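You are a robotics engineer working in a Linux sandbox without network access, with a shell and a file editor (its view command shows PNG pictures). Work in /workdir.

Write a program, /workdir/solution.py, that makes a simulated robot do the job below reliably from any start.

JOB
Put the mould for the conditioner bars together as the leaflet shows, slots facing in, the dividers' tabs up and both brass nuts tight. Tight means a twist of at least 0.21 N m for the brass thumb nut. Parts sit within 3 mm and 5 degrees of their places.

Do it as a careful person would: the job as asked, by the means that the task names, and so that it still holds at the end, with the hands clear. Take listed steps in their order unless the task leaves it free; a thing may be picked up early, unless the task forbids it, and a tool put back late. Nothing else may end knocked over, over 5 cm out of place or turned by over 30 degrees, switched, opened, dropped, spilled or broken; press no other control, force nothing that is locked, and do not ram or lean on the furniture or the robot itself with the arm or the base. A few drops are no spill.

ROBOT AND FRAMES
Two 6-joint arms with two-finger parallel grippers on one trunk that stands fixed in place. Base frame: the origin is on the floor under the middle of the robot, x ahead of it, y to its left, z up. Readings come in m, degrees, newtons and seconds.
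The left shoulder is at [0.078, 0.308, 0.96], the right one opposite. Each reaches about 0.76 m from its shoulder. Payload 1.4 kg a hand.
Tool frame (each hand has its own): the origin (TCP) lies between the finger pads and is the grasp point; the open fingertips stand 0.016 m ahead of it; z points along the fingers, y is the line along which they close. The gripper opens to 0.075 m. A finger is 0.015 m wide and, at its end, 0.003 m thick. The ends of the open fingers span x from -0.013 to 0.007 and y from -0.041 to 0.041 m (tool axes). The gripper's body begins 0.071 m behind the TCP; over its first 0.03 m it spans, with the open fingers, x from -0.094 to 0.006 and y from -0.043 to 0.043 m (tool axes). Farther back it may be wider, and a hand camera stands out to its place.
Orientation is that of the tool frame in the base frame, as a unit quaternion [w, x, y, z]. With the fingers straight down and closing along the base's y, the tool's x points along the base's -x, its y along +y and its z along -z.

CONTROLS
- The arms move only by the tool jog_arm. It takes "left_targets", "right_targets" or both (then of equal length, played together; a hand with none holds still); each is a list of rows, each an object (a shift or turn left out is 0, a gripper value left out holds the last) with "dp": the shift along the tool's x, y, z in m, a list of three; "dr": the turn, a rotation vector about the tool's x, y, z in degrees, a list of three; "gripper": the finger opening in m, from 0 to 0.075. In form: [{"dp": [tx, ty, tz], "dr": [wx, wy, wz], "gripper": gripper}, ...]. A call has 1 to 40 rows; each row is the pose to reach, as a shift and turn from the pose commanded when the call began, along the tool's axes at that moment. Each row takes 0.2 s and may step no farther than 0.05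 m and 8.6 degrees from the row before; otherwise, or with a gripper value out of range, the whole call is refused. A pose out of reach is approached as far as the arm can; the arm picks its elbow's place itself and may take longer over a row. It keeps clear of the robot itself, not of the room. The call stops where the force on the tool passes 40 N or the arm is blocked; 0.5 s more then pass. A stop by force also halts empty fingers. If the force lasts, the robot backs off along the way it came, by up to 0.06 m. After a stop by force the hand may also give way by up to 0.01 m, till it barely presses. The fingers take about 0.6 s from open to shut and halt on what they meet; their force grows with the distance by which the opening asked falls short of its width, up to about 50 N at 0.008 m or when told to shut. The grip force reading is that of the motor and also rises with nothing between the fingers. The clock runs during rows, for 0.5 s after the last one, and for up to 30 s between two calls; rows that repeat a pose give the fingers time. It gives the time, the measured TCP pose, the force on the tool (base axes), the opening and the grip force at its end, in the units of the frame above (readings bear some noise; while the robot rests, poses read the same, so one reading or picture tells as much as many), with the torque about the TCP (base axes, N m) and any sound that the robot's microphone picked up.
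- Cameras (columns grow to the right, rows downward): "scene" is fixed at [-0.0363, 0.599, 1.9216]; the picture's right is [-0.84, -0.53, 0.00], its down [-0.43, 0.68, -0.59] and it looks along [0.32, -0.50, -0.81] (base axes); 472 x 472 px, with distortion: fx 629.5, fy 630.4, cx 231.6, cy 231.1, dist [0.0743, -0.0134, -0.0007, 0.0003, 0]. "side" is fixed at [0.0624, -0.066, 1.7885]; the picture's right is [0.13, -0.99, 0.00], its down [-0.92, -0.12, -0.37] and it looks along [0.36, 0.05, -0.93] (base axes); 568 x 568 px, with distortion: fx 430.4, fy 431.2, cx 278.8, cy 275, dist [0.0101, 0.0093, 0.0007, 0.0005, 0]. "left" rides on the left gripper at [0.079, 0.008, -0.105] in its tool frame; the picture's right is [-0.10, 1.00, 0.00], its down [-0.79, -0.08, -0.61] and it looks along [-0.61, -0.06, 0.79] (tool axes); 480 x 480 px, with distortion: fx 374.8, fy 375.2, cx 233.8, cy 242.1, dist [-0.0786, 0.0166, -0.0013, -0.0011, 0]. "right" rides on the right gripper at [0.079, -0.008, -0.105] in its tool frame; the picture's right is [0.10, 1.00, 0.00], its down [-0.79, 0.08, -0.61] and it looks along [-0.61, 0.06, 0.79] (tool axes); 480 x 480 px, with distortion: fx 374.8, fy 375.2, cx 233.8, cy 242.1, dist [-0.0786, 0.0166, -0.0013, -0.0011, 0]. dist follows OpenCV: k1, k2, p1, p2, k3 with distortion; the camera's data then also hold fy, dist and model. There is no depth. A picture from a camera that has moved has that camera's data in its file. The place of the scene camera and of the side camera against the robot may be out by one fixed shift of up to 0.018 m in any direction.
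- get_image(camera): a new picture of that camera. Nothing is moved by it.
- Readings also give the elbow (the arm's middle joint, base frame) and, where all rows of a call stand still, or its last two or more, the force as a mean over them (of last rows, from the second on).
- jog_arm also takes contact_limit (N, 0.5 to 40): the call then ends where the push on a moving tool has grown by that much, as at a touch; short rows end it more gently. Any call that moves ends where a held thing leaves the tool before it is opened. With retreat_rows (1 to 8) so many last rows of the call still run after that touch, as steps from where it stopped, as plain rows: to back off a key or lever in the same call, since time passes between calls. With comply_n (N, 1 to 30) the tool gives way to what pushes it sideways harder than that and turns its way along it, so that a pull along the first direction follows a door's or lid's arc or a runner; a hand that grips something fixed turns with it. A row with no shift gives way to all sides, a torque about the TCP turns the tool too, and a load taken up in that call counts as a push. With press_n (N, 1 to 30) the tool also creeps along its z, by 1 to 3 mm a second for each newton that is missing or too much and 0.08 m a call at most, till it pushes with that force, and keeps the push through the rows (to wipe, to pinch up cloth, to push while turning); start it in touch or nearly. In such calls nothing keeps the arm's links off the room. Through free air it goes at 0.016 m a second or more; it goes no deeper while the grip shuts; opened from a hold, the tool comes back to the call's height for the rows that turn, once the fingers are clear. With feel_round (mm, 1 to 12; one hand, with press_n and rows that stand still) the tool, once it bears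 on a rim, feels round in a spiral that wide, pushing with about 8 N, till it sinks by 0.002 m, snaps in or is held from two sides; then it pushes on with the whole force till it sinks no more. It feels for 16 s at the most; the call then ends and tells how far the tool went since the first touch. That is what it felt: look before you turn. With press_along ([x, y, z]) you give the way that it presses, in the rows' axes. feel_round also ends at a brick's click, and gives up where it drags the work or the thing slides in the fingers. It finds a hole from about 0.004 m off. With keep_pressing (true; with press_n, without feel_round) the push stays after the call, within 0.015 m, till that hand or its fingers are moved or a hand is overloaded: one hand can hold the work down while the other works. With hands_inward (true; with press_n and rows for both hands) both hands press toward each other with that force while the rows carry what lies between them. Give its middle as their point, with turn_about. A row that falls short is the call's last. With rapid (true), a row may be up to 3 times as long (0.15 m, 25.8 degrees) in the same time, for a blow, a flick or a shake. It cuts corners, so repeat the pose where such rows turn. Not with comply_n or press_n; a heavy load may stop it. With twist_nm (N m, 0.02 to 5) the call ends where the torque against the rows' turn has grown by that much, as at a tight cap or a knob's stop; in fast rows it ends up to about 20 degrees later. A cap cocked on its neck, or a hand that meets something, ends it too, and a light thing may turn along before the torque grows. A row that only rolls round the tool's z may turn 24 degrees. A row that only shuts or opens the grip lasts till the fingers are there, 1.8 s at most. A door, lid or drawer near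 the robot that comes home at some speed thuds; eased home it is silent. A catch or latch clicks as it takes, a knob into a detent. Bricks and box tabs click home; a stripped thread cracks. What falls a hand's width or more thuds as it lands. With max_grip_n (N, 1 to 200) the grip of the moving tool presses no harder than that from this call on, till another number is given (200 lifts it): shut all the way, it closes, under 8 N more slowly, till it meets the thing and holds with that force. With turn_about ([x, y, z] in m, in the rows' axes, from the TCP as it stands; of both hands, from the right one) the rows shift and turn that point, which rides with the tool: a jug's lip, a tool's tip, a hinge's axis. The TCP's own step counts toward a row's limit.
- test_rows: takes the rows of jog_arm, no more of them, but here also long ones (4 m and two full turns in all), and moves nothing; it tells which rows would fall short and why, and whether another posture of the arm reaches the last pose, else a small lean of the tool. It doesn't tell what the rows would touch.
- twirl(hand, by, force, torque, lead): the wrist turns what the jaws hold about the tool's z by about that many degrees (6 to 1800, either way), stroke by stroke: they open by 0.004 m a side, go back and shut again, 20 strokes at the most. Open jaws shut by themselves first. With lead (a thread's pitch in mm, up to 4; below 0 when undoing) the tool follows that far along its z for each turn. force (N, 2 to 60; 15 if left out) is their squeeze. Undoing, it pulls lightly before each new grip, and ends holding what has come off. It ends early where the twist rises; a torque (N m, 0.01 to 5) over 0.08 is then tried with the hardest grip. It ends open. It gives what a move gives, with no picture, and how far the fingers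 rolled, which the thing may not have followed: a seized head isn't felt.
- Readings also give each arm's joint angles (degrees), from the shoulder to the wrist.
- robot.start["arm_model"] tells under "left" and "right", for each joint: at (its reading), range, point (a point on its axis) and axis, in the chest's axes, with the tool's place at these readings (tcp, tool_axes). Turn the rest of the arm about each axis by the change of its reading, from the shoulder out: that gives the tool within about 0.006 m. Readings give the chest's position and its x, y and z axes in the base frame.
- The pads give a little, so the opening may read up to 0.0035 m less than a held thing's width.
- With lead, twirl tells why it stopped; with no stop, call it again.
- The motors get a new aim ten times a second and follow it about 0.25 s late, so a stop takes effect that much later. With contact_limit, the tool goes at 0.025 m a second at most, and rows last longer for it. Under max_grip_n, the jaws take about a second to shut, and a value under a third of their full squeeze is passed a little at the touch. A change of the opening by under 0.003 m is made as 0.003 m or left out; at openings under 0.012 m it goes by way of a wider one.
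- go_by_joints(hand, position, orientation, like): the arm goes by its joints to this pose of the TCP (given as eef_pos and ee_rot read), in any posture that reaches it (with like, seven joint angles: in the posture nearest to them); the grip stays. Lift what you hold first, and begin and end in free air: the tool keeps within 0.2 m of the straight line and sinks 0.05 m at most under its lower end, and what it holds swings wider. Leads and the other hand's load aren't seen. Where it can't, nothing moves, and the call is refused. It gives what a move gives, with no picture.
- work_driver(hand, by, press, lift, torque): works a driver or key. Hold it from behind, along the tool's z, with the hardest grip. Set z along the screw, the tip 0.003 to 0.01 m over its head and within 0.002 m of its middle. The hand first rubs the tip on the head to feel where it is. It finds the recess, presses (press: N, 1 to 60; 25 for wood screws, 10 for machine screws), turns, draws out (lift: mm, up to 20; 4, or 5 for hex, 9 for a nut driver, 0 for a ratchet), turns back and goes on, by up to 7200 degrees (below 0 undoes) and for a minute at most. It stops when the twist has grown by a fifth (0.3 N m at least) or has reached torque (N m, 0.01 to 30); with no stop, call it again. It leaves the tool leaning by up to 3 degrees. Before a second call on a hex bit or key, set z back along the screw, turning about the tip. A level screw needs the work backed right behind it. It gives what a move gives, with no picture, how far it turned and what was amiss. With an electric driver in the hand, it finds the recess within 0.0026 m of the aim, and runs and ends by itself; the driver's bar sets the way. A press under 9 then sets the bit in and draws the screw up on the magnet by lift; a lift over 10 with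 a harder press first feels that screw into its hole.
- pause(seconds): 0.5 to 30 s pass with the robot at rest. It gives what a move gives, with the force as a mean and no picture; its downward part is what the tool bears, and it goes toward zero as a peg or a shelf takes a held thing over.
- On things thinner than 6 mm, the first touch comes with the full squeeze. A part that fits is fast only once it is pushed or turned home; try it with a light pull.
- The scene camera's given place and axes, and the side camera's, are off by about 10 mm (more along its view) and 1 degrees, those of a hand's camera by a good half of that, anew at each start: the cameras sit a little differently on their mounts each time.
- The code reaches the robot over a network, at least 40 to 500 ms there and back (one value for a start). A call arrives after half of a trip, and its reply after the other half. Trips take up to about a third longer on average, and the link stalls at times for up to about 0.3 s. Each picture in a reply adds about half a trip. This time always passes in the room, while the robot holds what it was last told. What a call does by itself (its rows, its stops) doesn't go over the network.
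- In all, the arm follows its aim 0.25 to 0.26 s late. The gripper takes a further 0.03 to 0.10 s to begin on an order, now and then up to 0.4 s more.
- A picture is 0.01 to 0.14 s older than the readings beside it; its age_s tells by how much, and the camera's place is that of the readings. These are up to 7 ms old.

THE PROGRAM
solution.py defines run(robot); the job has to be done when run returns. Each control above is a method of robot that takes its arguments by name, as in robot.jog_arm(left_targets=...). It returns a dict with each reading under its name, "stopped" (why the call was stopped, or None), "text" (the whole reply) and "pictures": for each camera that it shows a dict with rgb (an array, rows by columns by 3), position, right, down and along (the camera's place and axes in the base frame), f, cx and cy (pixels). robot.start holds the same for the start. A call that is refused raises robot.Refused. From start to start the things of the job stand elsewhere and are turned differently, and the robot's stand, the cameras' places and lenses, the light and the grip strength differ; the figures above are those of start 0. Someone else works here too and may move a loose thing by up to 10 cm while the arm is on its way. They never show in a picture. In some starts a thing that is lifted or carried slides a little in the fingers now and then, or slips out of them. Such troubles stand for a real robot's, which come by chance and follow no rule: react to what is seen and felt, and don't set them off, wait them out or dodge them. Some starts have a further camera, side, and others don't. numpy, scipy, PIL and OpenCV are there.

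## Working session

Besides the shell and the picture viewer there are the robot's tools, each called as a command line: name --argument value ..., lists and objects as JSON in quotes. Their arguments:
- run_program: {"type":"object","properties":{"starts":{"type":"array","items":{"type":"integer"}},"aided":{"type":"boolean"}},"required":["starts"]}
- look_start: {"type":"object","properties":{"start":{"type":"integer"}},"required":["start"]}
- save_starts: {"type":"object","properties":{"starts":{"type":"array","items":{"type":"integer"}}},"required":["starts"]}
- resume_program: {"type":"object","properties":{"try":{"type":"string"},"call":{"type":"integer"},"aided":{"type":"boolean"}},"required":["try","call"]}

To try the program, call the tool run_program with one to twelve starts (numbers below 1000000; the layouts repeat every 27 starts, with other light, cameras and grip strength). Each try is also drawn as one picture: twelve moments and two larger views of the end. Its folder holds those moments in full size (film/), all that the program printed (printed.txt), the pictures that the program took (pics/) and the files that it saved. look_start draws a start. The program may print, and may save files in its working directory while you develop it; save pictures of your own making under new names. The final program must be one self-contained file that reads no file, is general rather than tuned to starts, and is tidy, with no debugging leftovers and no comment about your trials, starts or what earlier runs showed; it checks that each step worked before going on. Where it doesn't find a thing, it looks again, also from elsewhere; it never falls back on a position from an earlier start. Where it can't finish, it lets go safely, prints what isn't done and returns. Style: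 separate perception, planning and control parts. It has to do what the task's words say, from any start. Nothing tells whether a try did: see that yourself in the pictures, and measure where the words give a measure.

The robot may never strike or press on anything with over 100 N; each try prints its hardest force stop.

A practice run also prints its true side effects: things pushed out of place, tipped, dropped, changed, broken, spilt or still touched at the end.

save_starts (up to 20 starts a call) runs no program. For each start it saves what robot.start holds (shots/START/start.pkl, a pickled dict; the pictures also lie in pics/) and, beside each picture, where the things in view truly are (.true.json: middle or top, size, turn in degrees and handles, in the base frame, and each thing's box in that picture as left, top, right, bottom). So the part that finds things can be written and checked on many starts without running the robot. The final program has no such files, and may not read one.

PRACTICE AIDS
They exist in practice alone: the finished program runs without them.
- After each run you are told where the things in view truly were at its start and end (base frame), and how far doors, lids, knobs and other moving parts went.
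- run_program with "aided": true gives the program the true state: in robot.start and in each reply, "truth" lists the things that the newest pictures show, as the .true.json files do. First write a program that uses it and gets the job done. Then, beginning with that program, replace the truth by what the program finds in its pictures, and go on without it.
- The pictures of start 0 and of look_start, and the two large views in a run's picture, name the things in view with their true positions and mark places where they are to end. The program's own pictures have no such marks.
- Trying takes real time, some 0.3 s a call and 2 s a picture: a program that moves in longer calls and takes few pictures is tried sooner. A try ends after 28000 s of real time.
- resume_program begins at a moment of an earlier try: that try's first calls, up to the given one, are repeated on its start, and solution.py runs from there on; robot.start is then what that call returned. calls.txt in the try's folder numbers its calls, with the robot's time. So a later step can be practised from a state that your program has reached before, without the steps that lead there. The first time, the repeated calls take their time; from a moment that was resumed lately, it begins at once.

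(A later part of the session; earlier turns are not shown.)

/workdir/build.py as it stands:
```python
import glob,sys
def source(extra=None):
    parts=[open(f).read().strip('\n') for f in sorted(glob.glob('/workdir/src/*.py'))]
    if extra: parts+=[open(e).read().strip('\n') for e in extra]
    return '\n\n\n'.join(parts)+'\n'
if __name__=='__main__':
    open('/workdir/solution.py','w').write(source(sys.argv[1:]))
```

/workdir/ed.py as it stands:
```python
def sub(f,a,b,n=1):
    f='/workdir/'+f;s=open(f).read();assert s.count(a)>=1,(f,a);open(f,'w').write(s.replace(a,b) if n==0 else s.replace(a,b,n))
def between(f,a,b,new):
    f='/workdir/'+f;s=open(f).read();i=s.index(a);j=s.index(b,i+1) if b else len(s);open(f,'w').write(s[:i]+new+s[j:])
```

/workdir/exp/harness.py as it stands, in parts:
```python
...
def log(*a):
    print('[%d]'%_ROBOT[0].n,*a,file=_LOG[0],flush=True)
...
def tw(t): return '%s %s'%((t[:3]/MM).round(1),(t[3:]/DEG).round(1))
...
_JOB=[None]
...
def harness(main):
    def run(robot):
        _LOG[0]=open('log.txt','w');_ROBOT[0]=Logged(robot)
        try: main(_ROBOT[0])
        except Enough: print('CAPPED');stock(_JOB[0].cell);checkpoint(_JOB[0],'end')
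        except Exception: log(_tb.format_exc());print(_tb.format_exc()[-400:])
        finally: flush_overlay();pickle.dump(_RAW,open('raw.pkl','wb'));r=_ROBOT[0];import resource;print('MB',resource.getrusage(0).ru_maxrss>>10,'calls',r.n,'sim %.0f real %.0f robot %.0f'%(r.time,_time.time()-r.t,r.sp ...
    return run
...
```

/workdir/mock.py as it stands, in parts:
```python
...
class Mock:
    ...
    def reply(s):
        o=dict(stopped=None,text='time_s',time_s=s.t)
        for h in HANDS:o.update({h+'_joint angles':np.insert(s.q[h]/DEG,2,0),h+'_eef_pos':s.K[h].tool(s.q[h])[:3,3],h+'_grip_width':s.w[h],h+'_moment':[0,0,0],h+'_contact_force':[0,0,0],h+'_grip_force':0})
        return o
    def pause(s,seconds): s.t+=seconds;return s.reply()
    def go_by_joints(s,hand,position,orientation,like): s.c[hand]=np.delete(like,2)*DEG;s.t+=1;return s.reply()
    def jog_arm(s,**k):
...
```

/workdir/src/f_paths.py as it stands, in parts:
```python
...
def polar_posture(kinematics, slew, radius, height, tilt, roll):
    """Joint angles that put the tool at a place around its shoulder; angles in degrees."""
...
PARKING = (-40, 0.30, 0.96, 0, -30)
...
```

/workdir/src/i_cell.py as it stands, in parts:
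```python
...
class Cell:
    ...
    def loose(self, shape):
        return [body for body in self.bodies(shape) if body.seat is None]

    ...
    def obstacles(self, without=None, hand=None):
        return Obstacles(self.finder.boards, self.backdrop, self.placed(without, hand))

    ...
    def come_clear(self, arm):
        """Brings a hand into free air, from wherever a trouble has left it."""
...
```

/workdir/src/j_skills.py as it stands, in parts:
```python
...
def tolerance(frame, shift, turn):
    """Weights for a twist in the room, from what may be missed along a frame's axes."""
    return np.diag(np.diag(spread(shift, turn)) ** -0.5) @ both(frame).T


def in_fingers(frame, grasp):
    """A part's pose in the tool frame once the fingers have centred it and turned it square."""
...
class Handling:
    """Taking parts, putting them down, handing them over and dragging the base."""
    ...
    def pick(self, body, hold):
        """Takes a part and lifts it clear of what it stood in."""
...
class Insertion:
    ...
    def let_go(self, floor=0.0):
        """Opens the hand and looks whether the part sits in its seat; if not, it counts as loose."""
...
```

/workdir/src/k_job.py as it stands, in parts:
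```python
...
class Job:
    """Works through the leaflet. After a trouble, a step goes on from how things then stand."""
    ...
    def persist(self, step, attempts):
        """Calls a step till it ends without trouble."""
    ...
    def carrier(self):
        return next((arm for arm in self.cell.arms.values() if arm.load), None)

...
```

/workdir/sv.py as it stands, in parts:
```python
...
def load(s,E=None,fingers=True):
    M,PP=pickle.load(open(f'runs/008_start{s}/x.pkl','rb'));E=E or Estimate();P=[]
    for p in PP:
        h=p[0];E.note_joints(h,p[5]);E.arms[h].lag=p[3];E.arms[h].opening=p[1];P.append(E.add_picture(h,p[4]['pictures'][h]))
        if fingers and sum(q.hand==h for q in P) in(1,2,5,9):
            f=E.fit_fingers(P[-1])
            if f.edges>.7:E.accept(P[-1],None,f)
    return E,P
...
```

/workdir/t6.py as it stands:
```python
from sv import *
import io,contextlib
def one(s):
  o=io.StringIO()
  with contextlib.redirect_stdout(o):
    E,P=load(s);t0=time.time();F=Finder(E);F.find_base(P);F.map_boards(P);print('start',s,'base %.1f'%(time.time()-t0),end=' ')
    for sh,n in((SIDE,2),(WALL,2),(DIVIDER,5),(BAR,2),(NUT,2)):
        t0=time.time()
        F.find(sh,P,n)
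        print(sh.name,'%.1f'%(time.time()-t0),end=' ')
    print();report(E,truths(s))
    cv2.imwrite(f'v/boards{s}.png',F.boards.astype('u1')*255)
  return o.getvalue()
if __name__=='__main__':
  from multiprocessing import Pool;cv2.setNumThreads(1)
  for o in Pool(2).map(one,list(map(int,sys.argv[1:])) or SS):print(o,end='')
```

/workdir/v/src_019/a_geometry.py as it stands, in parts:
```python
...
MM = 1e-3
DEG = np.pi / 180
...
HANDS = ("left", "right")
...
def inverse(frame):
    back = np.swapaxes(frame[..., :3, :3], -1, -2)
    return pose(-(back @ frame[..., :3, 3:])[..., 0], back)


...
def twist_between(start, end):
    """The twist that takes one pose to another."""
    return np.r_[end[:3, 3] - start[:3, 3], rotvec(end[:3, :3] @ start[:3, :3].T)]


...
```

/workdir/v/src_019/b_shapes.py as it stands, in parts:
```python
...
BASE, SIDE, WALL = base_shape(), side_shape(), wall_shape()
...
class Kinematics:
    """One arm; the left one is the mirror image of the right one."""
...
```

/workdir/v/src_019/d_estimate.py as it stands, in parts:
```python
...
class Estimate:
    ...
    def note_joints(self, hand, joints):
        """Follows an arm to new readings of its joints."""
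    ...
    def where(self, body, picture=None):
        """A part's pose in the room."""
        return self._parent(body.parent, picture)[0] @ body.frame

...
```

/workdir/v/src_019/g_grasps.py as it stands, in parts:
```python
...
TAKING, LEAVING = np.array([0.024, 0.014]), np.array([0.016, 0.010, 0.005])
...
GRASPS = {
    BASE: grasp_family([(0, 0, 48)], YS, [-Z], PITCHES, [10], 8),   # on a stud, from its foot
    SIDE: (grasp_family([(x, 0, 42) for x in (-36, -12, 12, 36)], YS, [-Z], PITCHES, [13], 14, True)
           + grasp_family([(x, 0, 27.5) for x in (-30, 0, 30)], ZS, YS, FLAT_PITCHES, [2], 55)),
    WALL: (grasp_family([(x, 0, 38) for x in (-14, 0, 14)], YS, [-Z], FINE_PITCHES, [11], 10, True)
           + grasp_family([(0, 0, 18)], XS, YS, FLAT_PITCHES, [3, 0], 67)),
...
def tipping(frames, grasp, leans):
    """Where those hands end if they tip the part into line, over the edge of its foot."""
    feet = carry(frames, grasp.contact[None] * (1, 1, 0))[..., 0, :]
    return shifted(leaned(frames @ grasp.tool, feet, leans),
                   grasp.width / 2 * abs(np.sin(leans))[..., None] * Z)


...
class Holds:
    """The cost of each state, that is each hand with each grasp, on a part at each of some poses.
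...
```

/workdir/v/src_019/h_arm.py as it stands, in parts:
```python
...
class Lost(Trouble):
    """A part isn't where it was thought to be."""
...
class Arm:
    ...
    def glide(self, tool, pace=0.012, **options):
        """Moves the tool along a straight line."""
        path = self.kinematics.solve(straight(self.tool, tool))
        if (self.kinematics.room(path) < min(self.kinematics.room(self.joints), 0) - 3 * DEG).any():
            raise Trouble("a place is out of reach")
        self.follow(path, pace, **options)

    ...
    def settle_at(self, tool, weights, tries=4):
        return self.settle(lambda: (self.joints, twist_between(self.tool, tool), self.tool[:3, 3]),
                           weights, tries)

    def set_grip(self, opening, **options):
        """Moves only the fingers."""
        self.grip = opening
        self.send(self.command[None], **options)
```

```bash
cd /workdir; python3 - <<'E'
from ed import *
sub('sv.py',"    for p in PP:\n","    for h in HANDS:\n        if E.arms[h].joints is None: E.note_joints(h,polar_posture(Kinematics(h),*PARKING))\n    for p in PP:\n")
E
cat > exp/x6.py <<'E'
MODE=[1]
def _close_in(self, arm, body, hold, force):
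    arm.glide(hold.tool, free=False)
    arm.settle_at(hold.tool, tolerance(hold.tool, (2, 1.5, 2), (3, 4, 2)), tries=3)
    frame = inverse(arm.tool) @ hold.frame
    if MODE[0]==1:
        arm.set_grip(0.0, max_grip_n=6)
    if MODE[0]==2:
        arm.grip=0.0
        arm.glide(tipping(hold.frame, hold.grasp, hold.lean), 0.006, free=False, max_grip_n=6)
    arm.set_grip(0.0, max_grip_n=force)
    if not max(hold.grasp.width - 4 * MM, 1.2 * MM) < arm.state.opening < hold.grasp.width + 0.8 * MM:
        raise Lost(body, "wasn't gripped squarely")
    return in_fingers(frame, hold.grasp)
Handling.close_in=_close_in
def main(robot):
    job=_JOB[0]=Job(robot);cell=job.cell;E=job.estimate;job.persist(cell.survey,2)
    k=int(abs(robot.start['left_eef_pos'][0])*1e4)
    for body in cell.loose(WALL)+cell.loose(SIDE):
        k+=1;MODE[0]=1+k%3;F=E.where(body);sh=body.shape
        if F[2,2]<.9: continue
        gs=[g for g in GRASPS[sh] if g.swings and abs(g.contact[0])<13*MM]
        for lean in (46,38):
            H=Holds(E.arms,cell.obstacles(body),F[None],gs,TAKING,np.array([lean,-lean])*DEG)
            if np.isfinite(H.costs).any(): break
        else: continue
        hold=H.hold(0,H.costs[0].argmin())
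        try:
            job.handling.pick(body,hold);arm=cell.arms[hold.hand]
            r=tw(twist_between(inverse(hold.grasp.tool),body.frame))
            log('RESULT',MODE[0],sh.name,lean,'ok',r,arm.state.opening)
            job.let_go()
        except Trouble as t:
            log('RESULT',MODE[0],sh.name,lean,'FAIL' if not job.carrier() and E.where(body)[2,3]<.76 else 'fail',t)
            try:
                for a in cell.arms.values(): cell.come_clear(a)
                if job.carrier(): job.let_go()
            except Trouble: return
run=harness(main)
E
time python3 t6.py 3 13 | cut -c1-150; python3 build.py exp/harness.py exp/x6.py; rm v/job*.pkl; timeout 500 python3 mock.py 3 13 5 | cut -c1-200
```

```text
start 3 base 8.2 side 6.4 end wall 2.1 divider 5.7 clamp bar 4.9 nut 8.5 
  base      m0.00 [ 0.1 -1.8  0.1] yaw 0.4 tilt 0/0
start 13 base 8.8 side 20.2 end wall 2.0 divider 4.3 clamp bar 3.4 nut 6.9 
  base      m0.00 [ 0.1 -1.4  0.2] yaw 0.5 tilt 0/0
real	0m47.841s
user	1m19.123s
sys	0m0.711s
Traceback (most recent call last):
  File "/workdir/mock.py", line 86, in <module>
    try:job.run()
        ~~~~~~~^^
  File "harness", line 50, in new
  File "harness", line 116, in _
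  File "/workdir/src/k_job.py", line 19, in run
    self.persist(partial(self.fit_parts, shape), 10 + 2 * len(seats))
    ~~~~~~~~~~~~^^^^^^^^^^^^^^^^^^^^^^^^^^^^^^^^^^^^^^^^^^^^^^^^^^^^^
  File "/workdir/src/k_job.py", line 35, in persist
    return step()
  File "harness", line 50, in new
  File "harness", line 126, in _
  File "/workdir/src/k_job.py", line 76, in fit_parts
    if self.carrier():
       ~~~~~~~~~~~~^^
  File "harness", line 50, in new
  File "harness", line 129, in _
lib.Enough
```

run_program --starts '[0,1,2,4,5,6,7,9,11,16,19,21]' --aided true

```text
start 0: the program ran to its end; ended at 166 s after 75 calls; force stops 0; side effects: mould side1 is still touched; picture: runs/020_start0/film.png
truly, at the start (base frame, m): mould base middle [0.46, -0.151, 0.787], turned -167.0 degrees; slotted side middle [0.622, 0.123, 0.775], turned -91.0 degrees; end wall middle [0.572, -0.378, 0.771], turned -84.0 degrees; clamp bar middle [0.4, 0.267, 0.754], turned 50.0 degrees; slotted side middle [0.582, 0.182, 0.775], turned -84.0 degrees; end wall middle [0.58, -0.448, 0.771], turned -84.0 degrees; clamp bar middle [0.358, 0.014, 0.754], turned 75.0 degrees; pink divider middle [0.424, -0.354, 0.783], turned -84.0 degrees; pink divider middle [0.429, -0.404, 0.783], turned -84.0 degrees; pink divider middle [0.435, -0.454, 0.783], turned -84.0 degrees; pink divider middle [0.44, -0.504, 0.783], turned -84.0 degrees; pink divider middle [0.446, -0.553, 0.783], turned -84.0 degrees; brass thumb nut middle [0.511, 0.023, 0.758], turned 71.0 degrees; brass thumb nut middle [0.446, 0.071, 0.758], turned -125.0 degrees; parts board middle [0.495, -0.447, 0.751], turned -84.0 degrees; folded teal t-shirt middle [0.554, 0.546, 0.769], turned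 -89.0 degrees
truly, at the end (base frame, m): mould base middle [0.46, -0.151, 0.787], turned -167.0 degrees; slotted side middle [0.622, 0.123, 0.775], turned -91.0 degrees; end wall middle [0.42, -0.277, 0.764], turned -91.0 degrees; clamp bar middle [0.4, 0.267, 0.754], turned 50.0 degrees; slotted side middle [0.569, 0.177, 0.853], turned -83.0 degrees; end wall middle [0.58, -0.448, 0.771], turned -84.0 degrees; clamp bar middle [0.358, 0.014, 0.754], turned 75.0 degrees; pink divider middle [0.424, -0.355, 0.783], turned -84.0 degrees; pink divider middle [0.429, -0.404, 0.783], turned -84.0 degrees; pink divider middle [0.435, -0.454, 0.783], turned -84.0 degrees; pink divider middle [0.44, -0.504, 0.783], turned -84.0 degrees; pink divider middle [0.446, -0.553, 0.783], turned -84.0 degrees; brass thumb nut middle [0.511, 0.023, 0.758], turned 71.0 degrees; brass thumb nut middle [0.446, 0.071, 0.758], turned -125.0 degrees; parts board middle [0.507, 0.124, 0.744], turned -91.0 degrees; parts board middle [0.495, -0.447, 0.751], turned -84.0 degrees
MB 285 calls 75 sim 166 real 319 robot 166

start 1: the program ran to its end; ended at 325 s after 142 calls; force stops 0; side effects: mould side1 is still touched; picture: runs/020_start1/film.png
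truly, at the start (base frame, m): mould base middle [0.462, -0.118, 0.787], turned 32.0 degrees; slotted side middle [0.539, 0.145, 0.775], turned -75.0 degrees; end wall middle [0.525, -0.385, 0.771], turned -97.0 degrees; clamp bar middle [0.388, 0.042, 0.757], turned 93.0 degrees; slotted side middle [0.47, 0.223, 0.775], turned -83.0 degrees; end wall middle [0.516, -0.455, 0.771], turned -97.0 degrees; clamp bar middle [0.346, 0.132, 0.757], turned 107.0 degrees; pink divider middle [0.386, -0.327, 0.783], turned -97.0 degrees; pink divider middle [0.38, -0.377, 0.783], turned -97.0 degrees; pink divider middle [0.373, -0.427, 0.783], turned -97.0 degrees; pink divider middle [0.367, -0.476, 0.783], turned -97.0 degrees; pink divider middle [0.361, -0.526, 0.783], turned -97.0 degrees; brass thumb nut middle [0.469, 0.067, 0.758], turned 112.0 degrees; brass thumb nut middle [0.292, 0.235, 0.758], turned -64.0 degrees; parts board middle [0.433, -0.434, 0.751], turned -97.0 degrees; folded teal t-shirt middle [0.504, 0.596, 0.769], turned -89.0 degrees
truly, at the end (base frame, m): mould base middle [0.462, -0.118, 0.787], turned 32.0 degrees; slotted side middle [0.539, 0.145, 0.775], turned -75.0 degrees; end wall middle [0.326, -0.02, 0.764], turned -53.0 degrees; clamp bar middle [0.388, 0.042, 0.757], turned 93.0 degrees; slotted side middle [0.462, 0.217, 0.847], turned -81.0 degrees; end wall middle [0.464, -0.257, 0.764], turned -95.0 degrees; clamp bar middle [0.346, 0.132, 0.757], turned 107.0 degrees; pink divider middle [0.386, -0.327, 0.783], turned -97.0 degrees; pink divider middle [0.38, -0.377, 0.783], turned -97.0 degrees; pink divider middle [0.373, -0.427, 0.783], turned -97.0 degrees; pink divider middle [0.367, -0.476, 0.783], turned -97.0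 degrees; pink divider middle [0.361, -0.526, 0.783], turned -97.0 degrees; brass thumb nut middle [0.469, 0.067, 0.758], turned 112.0 degrees; brass thumb nut middle [0.292, 0.235, 0.758], turned -64.0 degrees; parts board middle [0.449, 0.172, 0.744], turned -86.0 degrees; parts board middle [0.433, -0.434, 0.751], turned -97.0 degrees
MB 263 calls 142 sim 325 real 506 robot 311

start 2: the program ran to its end; ended at 210 s after 90 calls; force stops 0; side effects: none; picture: runs/020_start2/film.png
truly, at the start (base frame, m): mould base middle [0.548, -0.14, 0.787], turned -4.0 degrees; slotted side middle [0.686, 0.086, 0.775], turned 96.0 degrees; end wall middle [0.647, -0.391, 0.771], turned -97.0 degrees; clamp bar middle [0.406, 0.301, 0.749], turned -61.0 degrees; slotted side middle [0.575, 0.226, 0.775], turned 91.0 degrees; end wall middle [0.639, -0.461, 0.771], turned -97.0 degrees; clamp bar middle [0.494, 0.183, 0.757], turned -87.0 degrees; pink divider middle [0.508, -0.334, 0.783], turned -97.0 degrees; pink divider middle [0.502, -0.384, 0.783], turned -97.0 degrees; pink divider middle [0.496, -0.433, 0.783], turned -97.0 degrees; pink divider middle [0.49, -0.483, 0.783], turned -97.0 degrees; pink divider middle [0.484, -0.533, 0.783], turned -97.0 degrees; brass thumb nut middle [0.637, 0.069, 0.758], turned 137.0 degrees; brass thumb nut middle [0.51, 0.121, 0.758], turned 91.0 degrees; parts board middle [0.556, -0.441, 0.751], turned -97.0 degrees; folded teal t-shirt middle [0.603, 0.596, 0.769], turned -89.0 degrees
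truly, at the end (base frame, m): mould base middle [0.548, -0.14, 0.787], turned -4.0 degrees; slotted side middle [0.69, 0.088, 0.755], turned 94.0 degrees; end wall middle [0.461, -0.021, 0.764], turned -86.0 degrees; clamp bar middle [0.406, 0.301, 0.749], turned -61.0 degrees; slotted side middle [0.589, 0.226, 0.755], turned 91.0 degrees; end wall middle [0.639, -0.46, 0.771], turned -97.0 degrees; clamp bar middle [0.494, 0.183, 0.757], turned -87.0 degrees; pink divider middle [0.508, -0.332, 0.783], turned -97.0 degrees; pink divider middle [0.502, -0.384, 0.783], turned -97.0 degrees; pink divider middle [0.496, -0.433, 0.783], turned -97.0 degrees; pink divider middle [0.49, -0.483, 0.783], turned -97.0 degrees; pink divider middle [0.484, -0.533, 0.783], turned -97.0 degrees; brass thumb nut middle [0.637, 0.069, 0.758], turned 137.0 degrees; brass thumb nut middle [0.51, 0.121, 0.758], turned 91.0 degrees; parts board middle [0.565, 0.172, 0.744], turned -87.0 degrees; leaflet middle [0.87, -0.122, 0.873], turned -98.0 degrees
MB 290 calls 90 sim 210 real 409 robot 213

start 4: the program ran to its end; ended at 154 s after 62 calls; force stops 0; side effects: mould side1 is still touched; picture: runs/020_start4/film.png
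truly, at the start (base frame, m): mould base middle [0.618, -0.085, 0.787], turned 167.0 degrees; slotted side middle [0.738, 0.255, 0.775], turned -81.0 degrees; end wall middle [0.664, -0.37, 0.771], turned -95.0 degrees; clamp bar middle [0.437, 0.313, 0.754], turned 13.0 degrees; slotted side middle [0.662, 0.167, 0.775], turned -95.0 degrees; end wall middle [0.658, -0.44, 0.771], turned -95.0 degrees; clamp bar middle [0.563, 0.186, 0.757], turned -81.0 degrees; pink divider middle [0.523, -0.317, 0.783], turned -95.0 degrees; pink divider middle [0.519, -0.367, 0.783], turned -95.0 degrees; pink divider middle [0.514, -0.416, 0.783], turned -95.0 degrees; pink divider middle [0.509, -0.466, 0.783], turned -95.0 degrees; pink divider middle [0.505, -0.516, 0.783], turned -95.0 degrees; brass thumb nut middle [0.452, 0.213, 0.758], turned 38.0 degrees; brass thumb nut middle [0.464, 0.096, 0.758], turned 7.0 degrees; parts board middle [0.574, -0.422, 0.751], turned -95.0 degrees
truly, at the end (base frame, m): mould base middle [0.618, -0.085, 0.787], turned 167.0 degrees; slotted side middle [0.74, 0.256, 0.775], turned -81.0 degrees; end wall middle [0.664, -0.37, 0.771], turned -95.0 degrees; clamp bar middle [0.438, 0.313, 0.754], turned 14.0 degrees; slotted side middle [0.682, 0.165, 0.801], turned -94.0 degrees; end wall middle [0.658, -0.44, 0.771], turned -95.0 degrees; clamp bar middle [0.564, 0.186, 0.757], turned -81.0 degrees; pink divider middle [0.523, -0.317, 0.783], turned -95.0 degrees; pink divider middle [0.519, -0.367, 0.783], turned -95.0 degrees; pink divider middle [0.514, -0.416, 0.783], turned -95.0 degrees; pink divider middle [0.509, -0.466, 0.783], turned -95.0 degrees; pink divider middle [0.505, -0.516, 0.783], turned -95.0 degrees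; brass thumb nut middle [0.454, 0.213, 0.758], turned 38.0 degrees; brass thumb nut middle [0.466, 0.096, 0.758], turned 8.0 degrees; parts board middle [0.597, 0.175, 0.744], turned -90.0 degrees; parts board middle [0.574, -0.422, 0.751], turned -95.0 degrees
MB 292 calls 62 sim 153 real 358 robot 152

start 5: the program ran to its end; ended at 256 s after 107 calls; force stops 0; side effects: none; picture: runs/020_start5/film.png
truly, at the start (base frame, m): mould base middle [0.462, -0.054, 0.787], turned -158.0 degrees; slotted side middle [0.651, 0.083, 0.774], turned 79.0 degrees; end wall middle [0.565, -0.267, 0.771], turned -81.0 degrees; clamp bar middle [0.404, 0.308, 0.757], turned -83.0 degrees; slotted side middle [0.527, 0.323, 0.775], turned -98.0 degrees; end wall middle [0.576, -0.336, 0.771], turned -81.0 degrees; clamp bar middle [0.366, 0.224, 0.754], turned 111.0 degrees; pink divider middle [0.416, -0.25, 0.783], turned -81.0 degrees; pink divider middle [0.424, -0.299, 0.783], turned -81.0 degrees; pink divider middle [0.432, -0.349, 0.783], turned -81.0 degrees; pink divider middle [0.44, -0.398, 0.783], turned -81.0 degrees; pink divider middle [0.447, -0.447, 0.783], turned -81.0 degrees; brass thumb nut middle [0.523, 0.158, 0.758], turned -61.0 degrees; brass thumb nut middle [0.453, 0.265, 0.758], turned -131.0 degrees; parts board middle [0.485, 0.228, 0.744], turned -83.0 degrees; parts board middle [0.491, -0.339, 0.751], turned -81.0 degrees
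truly, at the end (base frame, m): mould base middle [0.462, -0.054, 0.787], turned -158.0 degrees; slotted side middle [0.693, 0.074, 0.747], turned 79.0 degrees; end wall middle [0.369, 0.021, 0.764], turned -62.0 degrees; clamp bar middle [0.404, 0.308, 0.757], turned -83.0 degrees; slotted side middle [0.509, 0.231, 0.775], turned 70.0 degrees; end wall middle [0.451, -0.182, 0.764], turned -78.0 degrees; clamp bar middle [0.366, 0.224, 0.754], turned 111.0 degrees; pink divider middle [0.416, -0.25, 0.783], turned -81.0 degrees; pink divider middle [0.424, -0.299, 0.783], turned -81.0 degrees; pink divider middle [0.432, -0.349, 0.783], turned -81.0 degrees; pink divider middle [0.44, -0.398, 0.783], turned -81.0 degrees; pink divider middle [0.447, -0.448, 0.783], turned -81.0 degrees; brass thumb nut middle [0.524, 0.158, 0.758], turned -61.0 degrees; brass thumb nut middle [0.453, 0.265, 0.758], turned -131.0 degrees; parts board middle [0.485, 0.228, 0.744], turned -83.0 degrees; leaflet middle [0.833, -0.124, 0.873], turned -90.0 degrees
MB 307 calls 107 sim 256 real 495 robot 256

start 6: the program ran to its end; ended at 261 s after 96 calls; force stops 0; side effects: none; picture: runs/020_start6/film.png
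truly, at the start (base frame, m): mould base middle [0.556, -0.164, 0.787], turned -93.0 degrees; slotted side middle [0.651, 0.173, 0.775], turned 102.0 degrees; end wall middle [0.6, -0.427, 0.771], turned -92.0 degrees; clamp bar middle [0.423, 0.257, 0.757], turned 83.0 degrees; slotted side middle [0.548, 0.135, 0.775], turned -90.0 degrees; end wall middle [0.599, -0.497, 0.771], turned -92.0 degrees; clamp bar middle [0.348, 0.172, 0.754], turned -59.0 degrees; pink divider middle [0.457, -0.383, 0.783], turned -92.0 degrees; pink divider middle [0.455, -0.433, 0.783], turned -92.0 degrees; pink divider middle [0.454, -0.483, 0.783], turned -92.0 degrees; pink divider middle [0.453, -0.533, 0.783], turned -92.0 degrees; pink divider middle [0.451, -0.583, 0.783], turned -92.0 degrees; brass thumb nut middle [0.467, 0.033, 0.758], turned -88.0 degrees; brass thumb nut middle [0.474, 0.181, 0.758], turned 118.0 degrees; parts board middle [0.498, 0.136, 0.744], turned -90.0 degrees; parts board middle [0.514, -0.485, 0.751], turned -92.0 degrees
truly, at the end (base frame, m): mould base middle [0.556, -0.164, 0.787], turned -93.0 degrees; slotted side middle [0.676, 0.174, 0.753], turned 102.0 degrees; end wall middle [0.419, -0.109, 0.764], turned -64.0 degrees; clamp bar middle [0.423, 0.257, 0.757], turned 83.0 degrees; slotted side middle [0.484, 0.113, 0.775], turned 41.0 degrees; end wall middle [0.599, -0.497, 0.771], turned -92.0 degrees; clamp bar middle [0.348, 0.172, 0.754], turned -59.0 degrees; pink divider middle [0.457, -0.383, 0.783], turned -92.0 degrees; pink divider middle [0.455, -0.433, 0.783], turned -92.0 degrees; pink divider middle [0.454, -0.483, 0.783], turned -92.0 degrees; pink divider middle [0.453, -0.533, 0.783], turned -92.0 degrees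; pink divider middle [0.451, -0.583, 0.783], turned -92.0 degrees; brass thumb nut middle [0.467, 0.033, 0.758], turned -88.0 degrees; brass thumb nut middle [0.474, 0.181, 0.758], turned 118.0 degrees; parts board middle [0.498, 0.136, 0.744], turned -90.0 degrees; parts board middle [0.514, -0.485, 0.751], turned -92.0 degrees
MB 287 calls 96 sim 261 real 445 robot 262

start 7: the program ran to its end; ended at 148 s after 63 calls; force stops 0; side effects: none; picture: runs/020_start7/film.png
truly, at the start (base frame, m): mould base middle [0.611, -0.108, 0.787], turned -154.0 degrees; slotted side middle [0.708, 0.183, 0.775], turned -89.0 degrees; end wall middle [0.695, -0.366, 0.771], turned -96.0 degrees; clamp bar middle [0.451, 0.281, 0.754], turned 92.0 degrees; slotted side middle [0.651, 0.164, 0.775], turned 79.0 degrees; end wall middle [0.687, -0.435, 0.771], turned -96.0 degrees; clamp bar middle [0.563, 0.303, 0.754], turned -155.0 degrees; pink divider middle [0.555, -0.31, 0.783], turned -96.0 degrees; pink divider middle [0.55, -0.36, 0.783], turned -96.0 degrees; pink divider middle [0.544, -0.41, 0.783], turned -96.0 degrees; pink divider middle [0.539, -0.46, 0.783], turned -96.0 degrees; pink divider middle [0.533, -0.509, 0.783], turned -96.0 degrees; brass thumb nut middle [0.528, 0.159, 0.758], turned -63.0 degrees; brass thumb nut middle [0.748, 0.118, 0.758], turned 50.0 degrees; parts board middle [0.593, 0.18, 0.744], turned -89.0 degrees; parts board middle [0.604, -0.416, 0.751], turned -96.0 degrees
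truly, at the end (base frame, m): mould base middle [0.611, -0.108, 0.787], turned -154.0 degrees; slotted side middle [0.718, 0.182, 0.775], turned -94.0 degrees; end wall middle [0.695, -0.366, 0.771], turned -96.0 degrees; clamp bar middle [0.451, 0.281, 0.754], turned 92.0 degrees; slotted side middle [0.663, 0.163, 0.755], turned 81.0 degrees; end wall middle [0.687, -0.435, 0.771], turned -96.0 degrees; clamp bar middle [0.563, 0.303, 0.754], turned -155.0 degrees; pink divider middle [0.555, -0.31, 0.783], turned -96.0 degrees; pink divider middle [0.55, -0.36, 0.783], turned -96.0 degrees; pink divider middle [0.544, -0.41, 0.783], turned -96.0 degrees; pink divider middle [0.539, -0.46, 0.783], turned -96.0 degrees; pink divider middle [0.533, -0.509, 0.783], turned -96.0 degrees; brass thumb nut middle [0.529, 0.159, 0.758], turned -63.0 degrees; brass thumb nut middle [0.749, 0.118, 0.758], turned 50.0 degrees; parts board middle [0.594, 0.18, 0.744], turned -89.0 degrees; leaflet middle [0.9, 0.003, 0.873], turned -86.0 degrees
MB 293 calls 63 sim 148 real 355 robot 151

start 9: the program ran to its end; ended at 309 s after 142 calls; force stops 0; side effects: mould side1 is still touched; picture: runs/020_start9/film.png
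truly, at the start (base frame, m): mould base middle [0.554, -0.221, 0.787], turned 167.0 degrees; slotted side middle [0.666, 0.134, 0.775], turned -85.0 degrees; end wall middle [0.637, -0.507, 0.771], turned -96.0 degrees; clamp bar middle [0.39, 0.204, 0.754], turned 132.0 degrees; slotted side middle [0.592, 0.175, 0.775], turned 100.0 degrees; end wall middle [0.63, -0.577, 0.771], turned -96.0 degrees; clamp bar middle [0.48, 0.131, 0.757], turned -85.0 degrees; pink divider middle [0.497, -0.453, 0.783], turned -96.0 degrees; pink divider middle [0.492, -0.502, 0.783], turned -96.0 degrees; pink divider middle [0.487, -0.552, 0.783], turned -96.0 degrees; pink divider middle [0.482, -0.602, 0.783], turned -96.0 degrees; pink divider middle [0.477, -0.652, 0.783], turned -96.0 degrees; brass thumb nut middle [0.472, 0.062, 0.758], turned -67.0 degrees; brass thumb nut middle [0.483, 0.185, 0.758], turned -4.0 degrees; parts board middle [0.547, -0.558, 0.751], turned -96.0 degrees; folded teal t-shirt middle [0.604, 0.496, 0.769], turned -89.0 degrees
truly, at the end (base frame, m): mould base middle [0.554, -0.221, 0.787], turned 167.0 degrees; slotted side middle [0.666, 0.134, 0.775], turned -85.0 degrees; end wall middle [0.531, -0.332, 0.764], turned -68.0 degrees; clamp bar middle [0.39, 0.204, 0.754], turned 132.0 degrees; slotted side middle [0.577, 0.168, 0.813], turned 101.0 degrees; end wall middle [0.464, -0.09, 0.764], turned -49.0 degrees; clamp bar middle [0.48, 0.131, 0.757], turned -85.0 degrees; pink divider middle [0.497, -0.453, 0.783], turned -96.0 degrees; pink divider middle [0.492, -0.502, 0.783], turned -96.0 degrees; pink divider middle [0.487, -0.552, 0.783], turned -96.0 degrees; pink divider middle [0.482, -0.602, 0.783], turned -96.0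 degrees; pink divider middle [0.477, -0.652, 0.783], turned -96.0 degrees; brass thumb nut middle [0.472, 0.062, 0.758], turned -67.0 degrees; brass thumb nut middle [0.483, 0.185, 0.758], turned -4.0 degrees; parts board middle [0.551, 0.123, 0.744], turned -85.0 degrees; folded teal t-shirt middle [0.604, 0.496, 0.769], turned -89.0 degrees
MB 289 calls 142 sim 309 real 507 robot 290

start 11: the program ran to its end; ended at 204 s after 92 calls; force stops 0; side effects: mould side1 is still touched; picture: runs/020_start11/film.png
truly, at the start (base frame, m): mould base middle [0.52, -0.077, 0.787], turned 141.0 degrees; slotted side middle [0.588, 0.207, 0.775], turned -94.0 degrees; end wall middle [0.592, -0.302, 0.771], turned -88.0 degrees; clamp bar middle [0.452, 0.324, 0.757], turned -42.0 degrees; slotted side middle [0.523, 0.212, 0.775], turned -94.0 degrees; end wall middle [0.595, -0.372, 0.771], turned -88.0 degrees; clamp bar middle [0.405, 0.236, 0.757], turned -94.0 degrees; pink divider middle [0.446, -0.268, 0.783], turned -88.0 degrees; pink divider middle [0.448, -0.318, 0.783], turned -88.0 degrees; pink divider middle [0.45, -0.368, 0.783], turned -88.0 degrees; pink divider middle [0.451, -0.418, 0.783], turned -88.0 degrees; pink divider middle [0.453, -0.468, 0.783], turned -88.0 degrees; brass thumb nut middle [0.359, 0.096, 0.758], turned -110.0 degrees; brass thumb nut middle [0.474, 0.13, 0.758], turned 164.0 degrees; parts board middle [0.473, 0.215, 0.744], turned -94.0 degrees; parts board middle [0.51, -0.366, 0.751], turned -88.0 degrees
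truly, at the end (base frame, m): mould base middle [0.52, -0.077, 0.787], turned 141.0 degrees; slotted side middle [0.588, 0.207, 0.775], turned -94.0 degrees; end wall middle [0.379, -0.115, 0.764], turned -84.0 degrees; clamp bar middle [0.452, 0.324, 0.757], turned -42.0 degrees; slotted side middle [0.52, 0.209, 0.806], turned -91.0 degrees; end wall middle [0.399, -0.171, 0.764], turned -104.0 degrees; clamp bar middle [0.405, 0.236, 0.757], turned -94.0 degrees; pink divider middle [0.446, -0.268, 0.783], turned -88.0 degrees; pink divider middle [0.448, -0.318, 0.783], turned -88.0 degrees; pink divider middle [0.45, -0.368, 0.783], turned -88.0 degrees; pink divider middle [0.451, -0.418, 0.783], turned -88.0 degrees; pink divider middle [0.453, -0.468, 0.783], turned -88.0 degrees; brass thumb nut middle [0.359, 0.096, 0.758], turned -110.0 degrees; brass thumb nut middle [0.474, 0.13, 0.758], turned 164.0 degrees; parts board middle [0.473, 0.215, 0.744], turned -94.0 degrees; parts board middle [0.51, -0.366, 0.751], turned -88.0 degrees
MB 287 calls 92 sim 204 real 376 robot 205

start 16: the program ran to its end; ended at 229 s after 92 calls; force stops 0; side effects: mould side1 is still touched; picture: runs/020_start16/film.png
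truly, at the start (base frame, m): mould base middle [0.521, -0.027, 0.787], turned -175.0 degrees; slotted side middle [0.627, 0.363, 0.775], turned -110.0 degrees; end wall middle [0.605, -0.276, 0.771], turned -92.0 degrees; clamp bar middle [0.379, 0.146, 0.754], turned 163.0 degrees; slotted side middle [0.542, 0.264, 0.775], turned -85.0 degrees; end wall middle [0.603, -0.346, 0.771], turned -92.0 degrees; clamp bar middle [0.485, 0.255, 0.757], turned -159.0 degrees; pink divider middle [0.461, -0.232, 0.783], turned -92.0 degrees; pink divider middle [0.46, -0.282, 0.783], turned -92.0 degrees; pink divider middle [0.459, -0.332, 0.783], turned -92.0 degrees; pink divider middle [0.457, -0.382, 0.783], turned -92.0 degrees; pink divider middle [0.456, -0.432, 0.783], turned -92.0 degrees; brass thumb nut middle [0.343, 0.319, 0.758], turned -25.0 degrees; brass thumb nut middle [0.475, 0.134, 0.758], turned -50.0 degrees; parts board middle [0.519, -0.334, 0.751], turned -92.0 degrees; parts board middle [0.492, 0.26, 0.744], turned -85.0 degrees
truly, at the end (base frame, m): mould base middle [0.521, -0.027, 0.787], turned -175.0 degrees; slotted side middle [0.666, 0.365, 0.751], turned -86.0 degrees; end wall middle [0.494, -0.158, 0.764], turned -82.0 degrees; clamp bar middle [0.379, 0.145, 0.754], turned 162.0 degrees; slotted side middle [0.567, 0.268, 0.859], turned -78.0 degrees; end wall middle [0.38, -0.149, 0.764], turned -118.0 degrees; clamp bar middle [0.486, 0.255, 0.757], turned -159.0 degrees; pink divider middle [0.461, -0.232, 0.783], turned -92.0 degrees; pink divider middle [0.46, -0.282, 0.783], turned -92.0 degrees; pink divider middle [0.459, -0.332, 0.783], turned -92.0 degrees; pink divider middle [0.457, -0.382, 0.783], turned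 -92.0 degrees; pink divider middle [0.456, -0.432, 0.783], turned -92.0 degrees; brass thumb nut middle [0.344, 0.319, 0.758], turned -25.0 degrees; brass thumb nut middle [0.475, 0.134, 0.758], turned -50.0 degrees; parts board middle [0.492, 0.26, 0.744], turned -85.0 degrees; parts board middle [0.519, -0.334, 0.751], turned -92.0 degrees
MB 289 calls 92 sim 229 real 430 robot 231

start 19: the program ran to its end; ended at 191 s after 75 calls; force stops 0; side effects: mould side1 is still touched; picture: runs/020_start19/film.png
truly, at the start (base frame, m): mould base middle [0.524, -0.166, 0.787], turned 144.0 degrees; slotted side middle [0.663, 0.21, 0.775], turned -73.0 degrees; end wall middle [0.632, -0.399, 0.771], turned -84.0 degrees; clamp bar middle [0.41, 0.267, 0.754], turned -82.0 degrees; slotted side middle [0.56, 0.195, 0.775], turned 89.0 degrees; end wall middle [0.639, -0.469, 0.771], turned -84.0 degrees; clamp bar middle [0.419, 0.144, 0.757], turned -123.0 degrees; pink divider middle [0.483, -0.375, 0.783], turned -84.0 degrees; pink divider middle [0.488, -0.425, 0.783], turned -84.0 degrees; pink divider middle [0.494, -0.474, 0.783], turned -84.0 degrees; pink divider middle [0.499, -0.524, 0.783], turned -84.0 degrees; pink divider middle [0.504, -0.574, 0.783], turned -84.0 degrees; brass thumb nut middle [0.469, 0.047, 0.758], turned 143.0 degrees; brass thumb nut middle [0.496, 0.264, 0.758], turned 43.0 degrees; parts board middle [0.547, 0.138, 0.744], turned -87.0 degrees; parts board middle [0.553, -0.468, 0.751], turned -84.0 degrees
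truly, at the end (base frame, m): mould base middle [0.524, -0.166, 0.787], turned 144.0 degrees; slotted side middle [0.663, 0.21, 0.775], turned -73.0 degrees; end wall middle [0.495, -0.286, 0.764], turned -81.0 degrees; clamp bar middle [0.41, 0.267, 0.754], turned -82.0 degrees; slotted side middle [0.545, 0.192, 0.809], turned 90.0 degrees; end wall middle [0.639, -0.469, 0.771], turned -84.0 degrees; clamp bar middle [0.419, 0.144, 0.757], turned -123.0 degrees; pink divider middle [0.483, -0.375, 0.783], turned -84.0 degrees; pink divider middle [0.488, -0.425, 0.783], turned -84.0 degrees; pink divider middle [0.494, -0.474, 0.783], turned -84.0 degrees; pink divider middle [0.499, -0.524, 0.783], turned -84.0 degrees; pink divider middle [0.504, -0.574, 0.783], turned -84.0 degrees; brass thumb nut middle [0.469, 0.047, 0.758], turned 143.0 degrees; brass thumb nut middle [0.496, 0.264, 0.758], turned 43.0 degrees; parts board middle [0.547, 0.138, 0.744], turned -87.0 degrees; parts board middle [0.553, -0.468, 0.751], turned -84.0 degrees
MB 289 calls 75 sim 190 real 386 robot 189

start 21: the program ran to its end; ended at 213 s after 97 calls; force stops 0; side effects: mould side0 is still touched; picture: runs/020_start21/film.png
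truly, at the start (base frame, m): mould base middle [0.51, -0.174, 0.787], turned 80.0 degrees; slotted side middle [0.605, 0.181, 0.775], turned -101.0 degrees; end wall middle [0.63, -0.45, 0.771], turned -93.0 degrees; clamp bar middle [0.404, 0.262, 0.754], turned -37.0 degrees; slotted side middle [0.668, 0.128, 0.775], turned -93.0 degrees; end wall middle [0.626, -0.52, 0.771], turned -93.0 degrees; clamp bar middle [0.413, 0.129, 0.757], turned -116.0 degrees; pink divider middle [0.487, -0.403, 0.783], turned -93.0 degrees; pink divider middle [0.485, -0.453, 0.783], turned -93.0 degrees; pink divider middle [0.482, -0.503, 0.783], turned -93.0 degrees; pink divider middle [0.48, -0.553, 0.783], turned -93.0 degrees; pink divider middle [0.477, -0.603, 0.783], turned -93.0 degrees; brass thumb nut middle [0.53, 0.215, 0.758], turned 98.0 degrees; brass thumb nut middle [0.529, 0.077, 0.758], turned 98.0 degrees; parts board middle [0.542, -0.506, 0.751], turned -93.0 degrees; folded teal t-shirt middle [0.604, 0.546, 0.769], turned -89.0 degrees
truly, at the end (base frame, m): mould base middle [0.51, -0.174, 0.787], turned 80.0 degrees; slotted side middle [0.625, 0.178, 0.847], turned -101.0 degrees; end wall middle [0.403, -0.127, 0.764], turned -15.0 degrees; clamp bar middle [0.405, 0.262, 0.754], turned -37.0 degrees; slotted side middle [0.707, 0.124, 0.747], turned -90.0 degrees; end wall middle [0.438, 0.03, 0.771], turned -61.0 degrees; clamp bar middle [0.415, 0.13, 0.757], turned -116.0 degrees; pink divider middle [0.487, -0.403, 0.783], turned -93.0 degrees; pink divider middle [0.485, -0.453, 0.783], turned -93.0 degrees; pink divider middle [0.482, -0.503, 0.783], turned -93.0 degrees; pink divider middle [0.48, -0.553, 0.783], turned -93.0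 degrees; pink divider middle [0.477, -0.603, 0.783], turned -93.0 degrees; brass thumb nut middle [0.532, 0.215, 0.758], turned 98.0 degrees; brass thumb nut middle [0.531, 0.077, 0.758], turned 98.0 degrees; parts board middle [0.516, 0.129, 0.744], turned -90.0 degrees; parts board middle [0.542, -0.506, 0.751], turned -93.0 degrees
MB 289 calls 97 sim 213 real 361 robot 216
```

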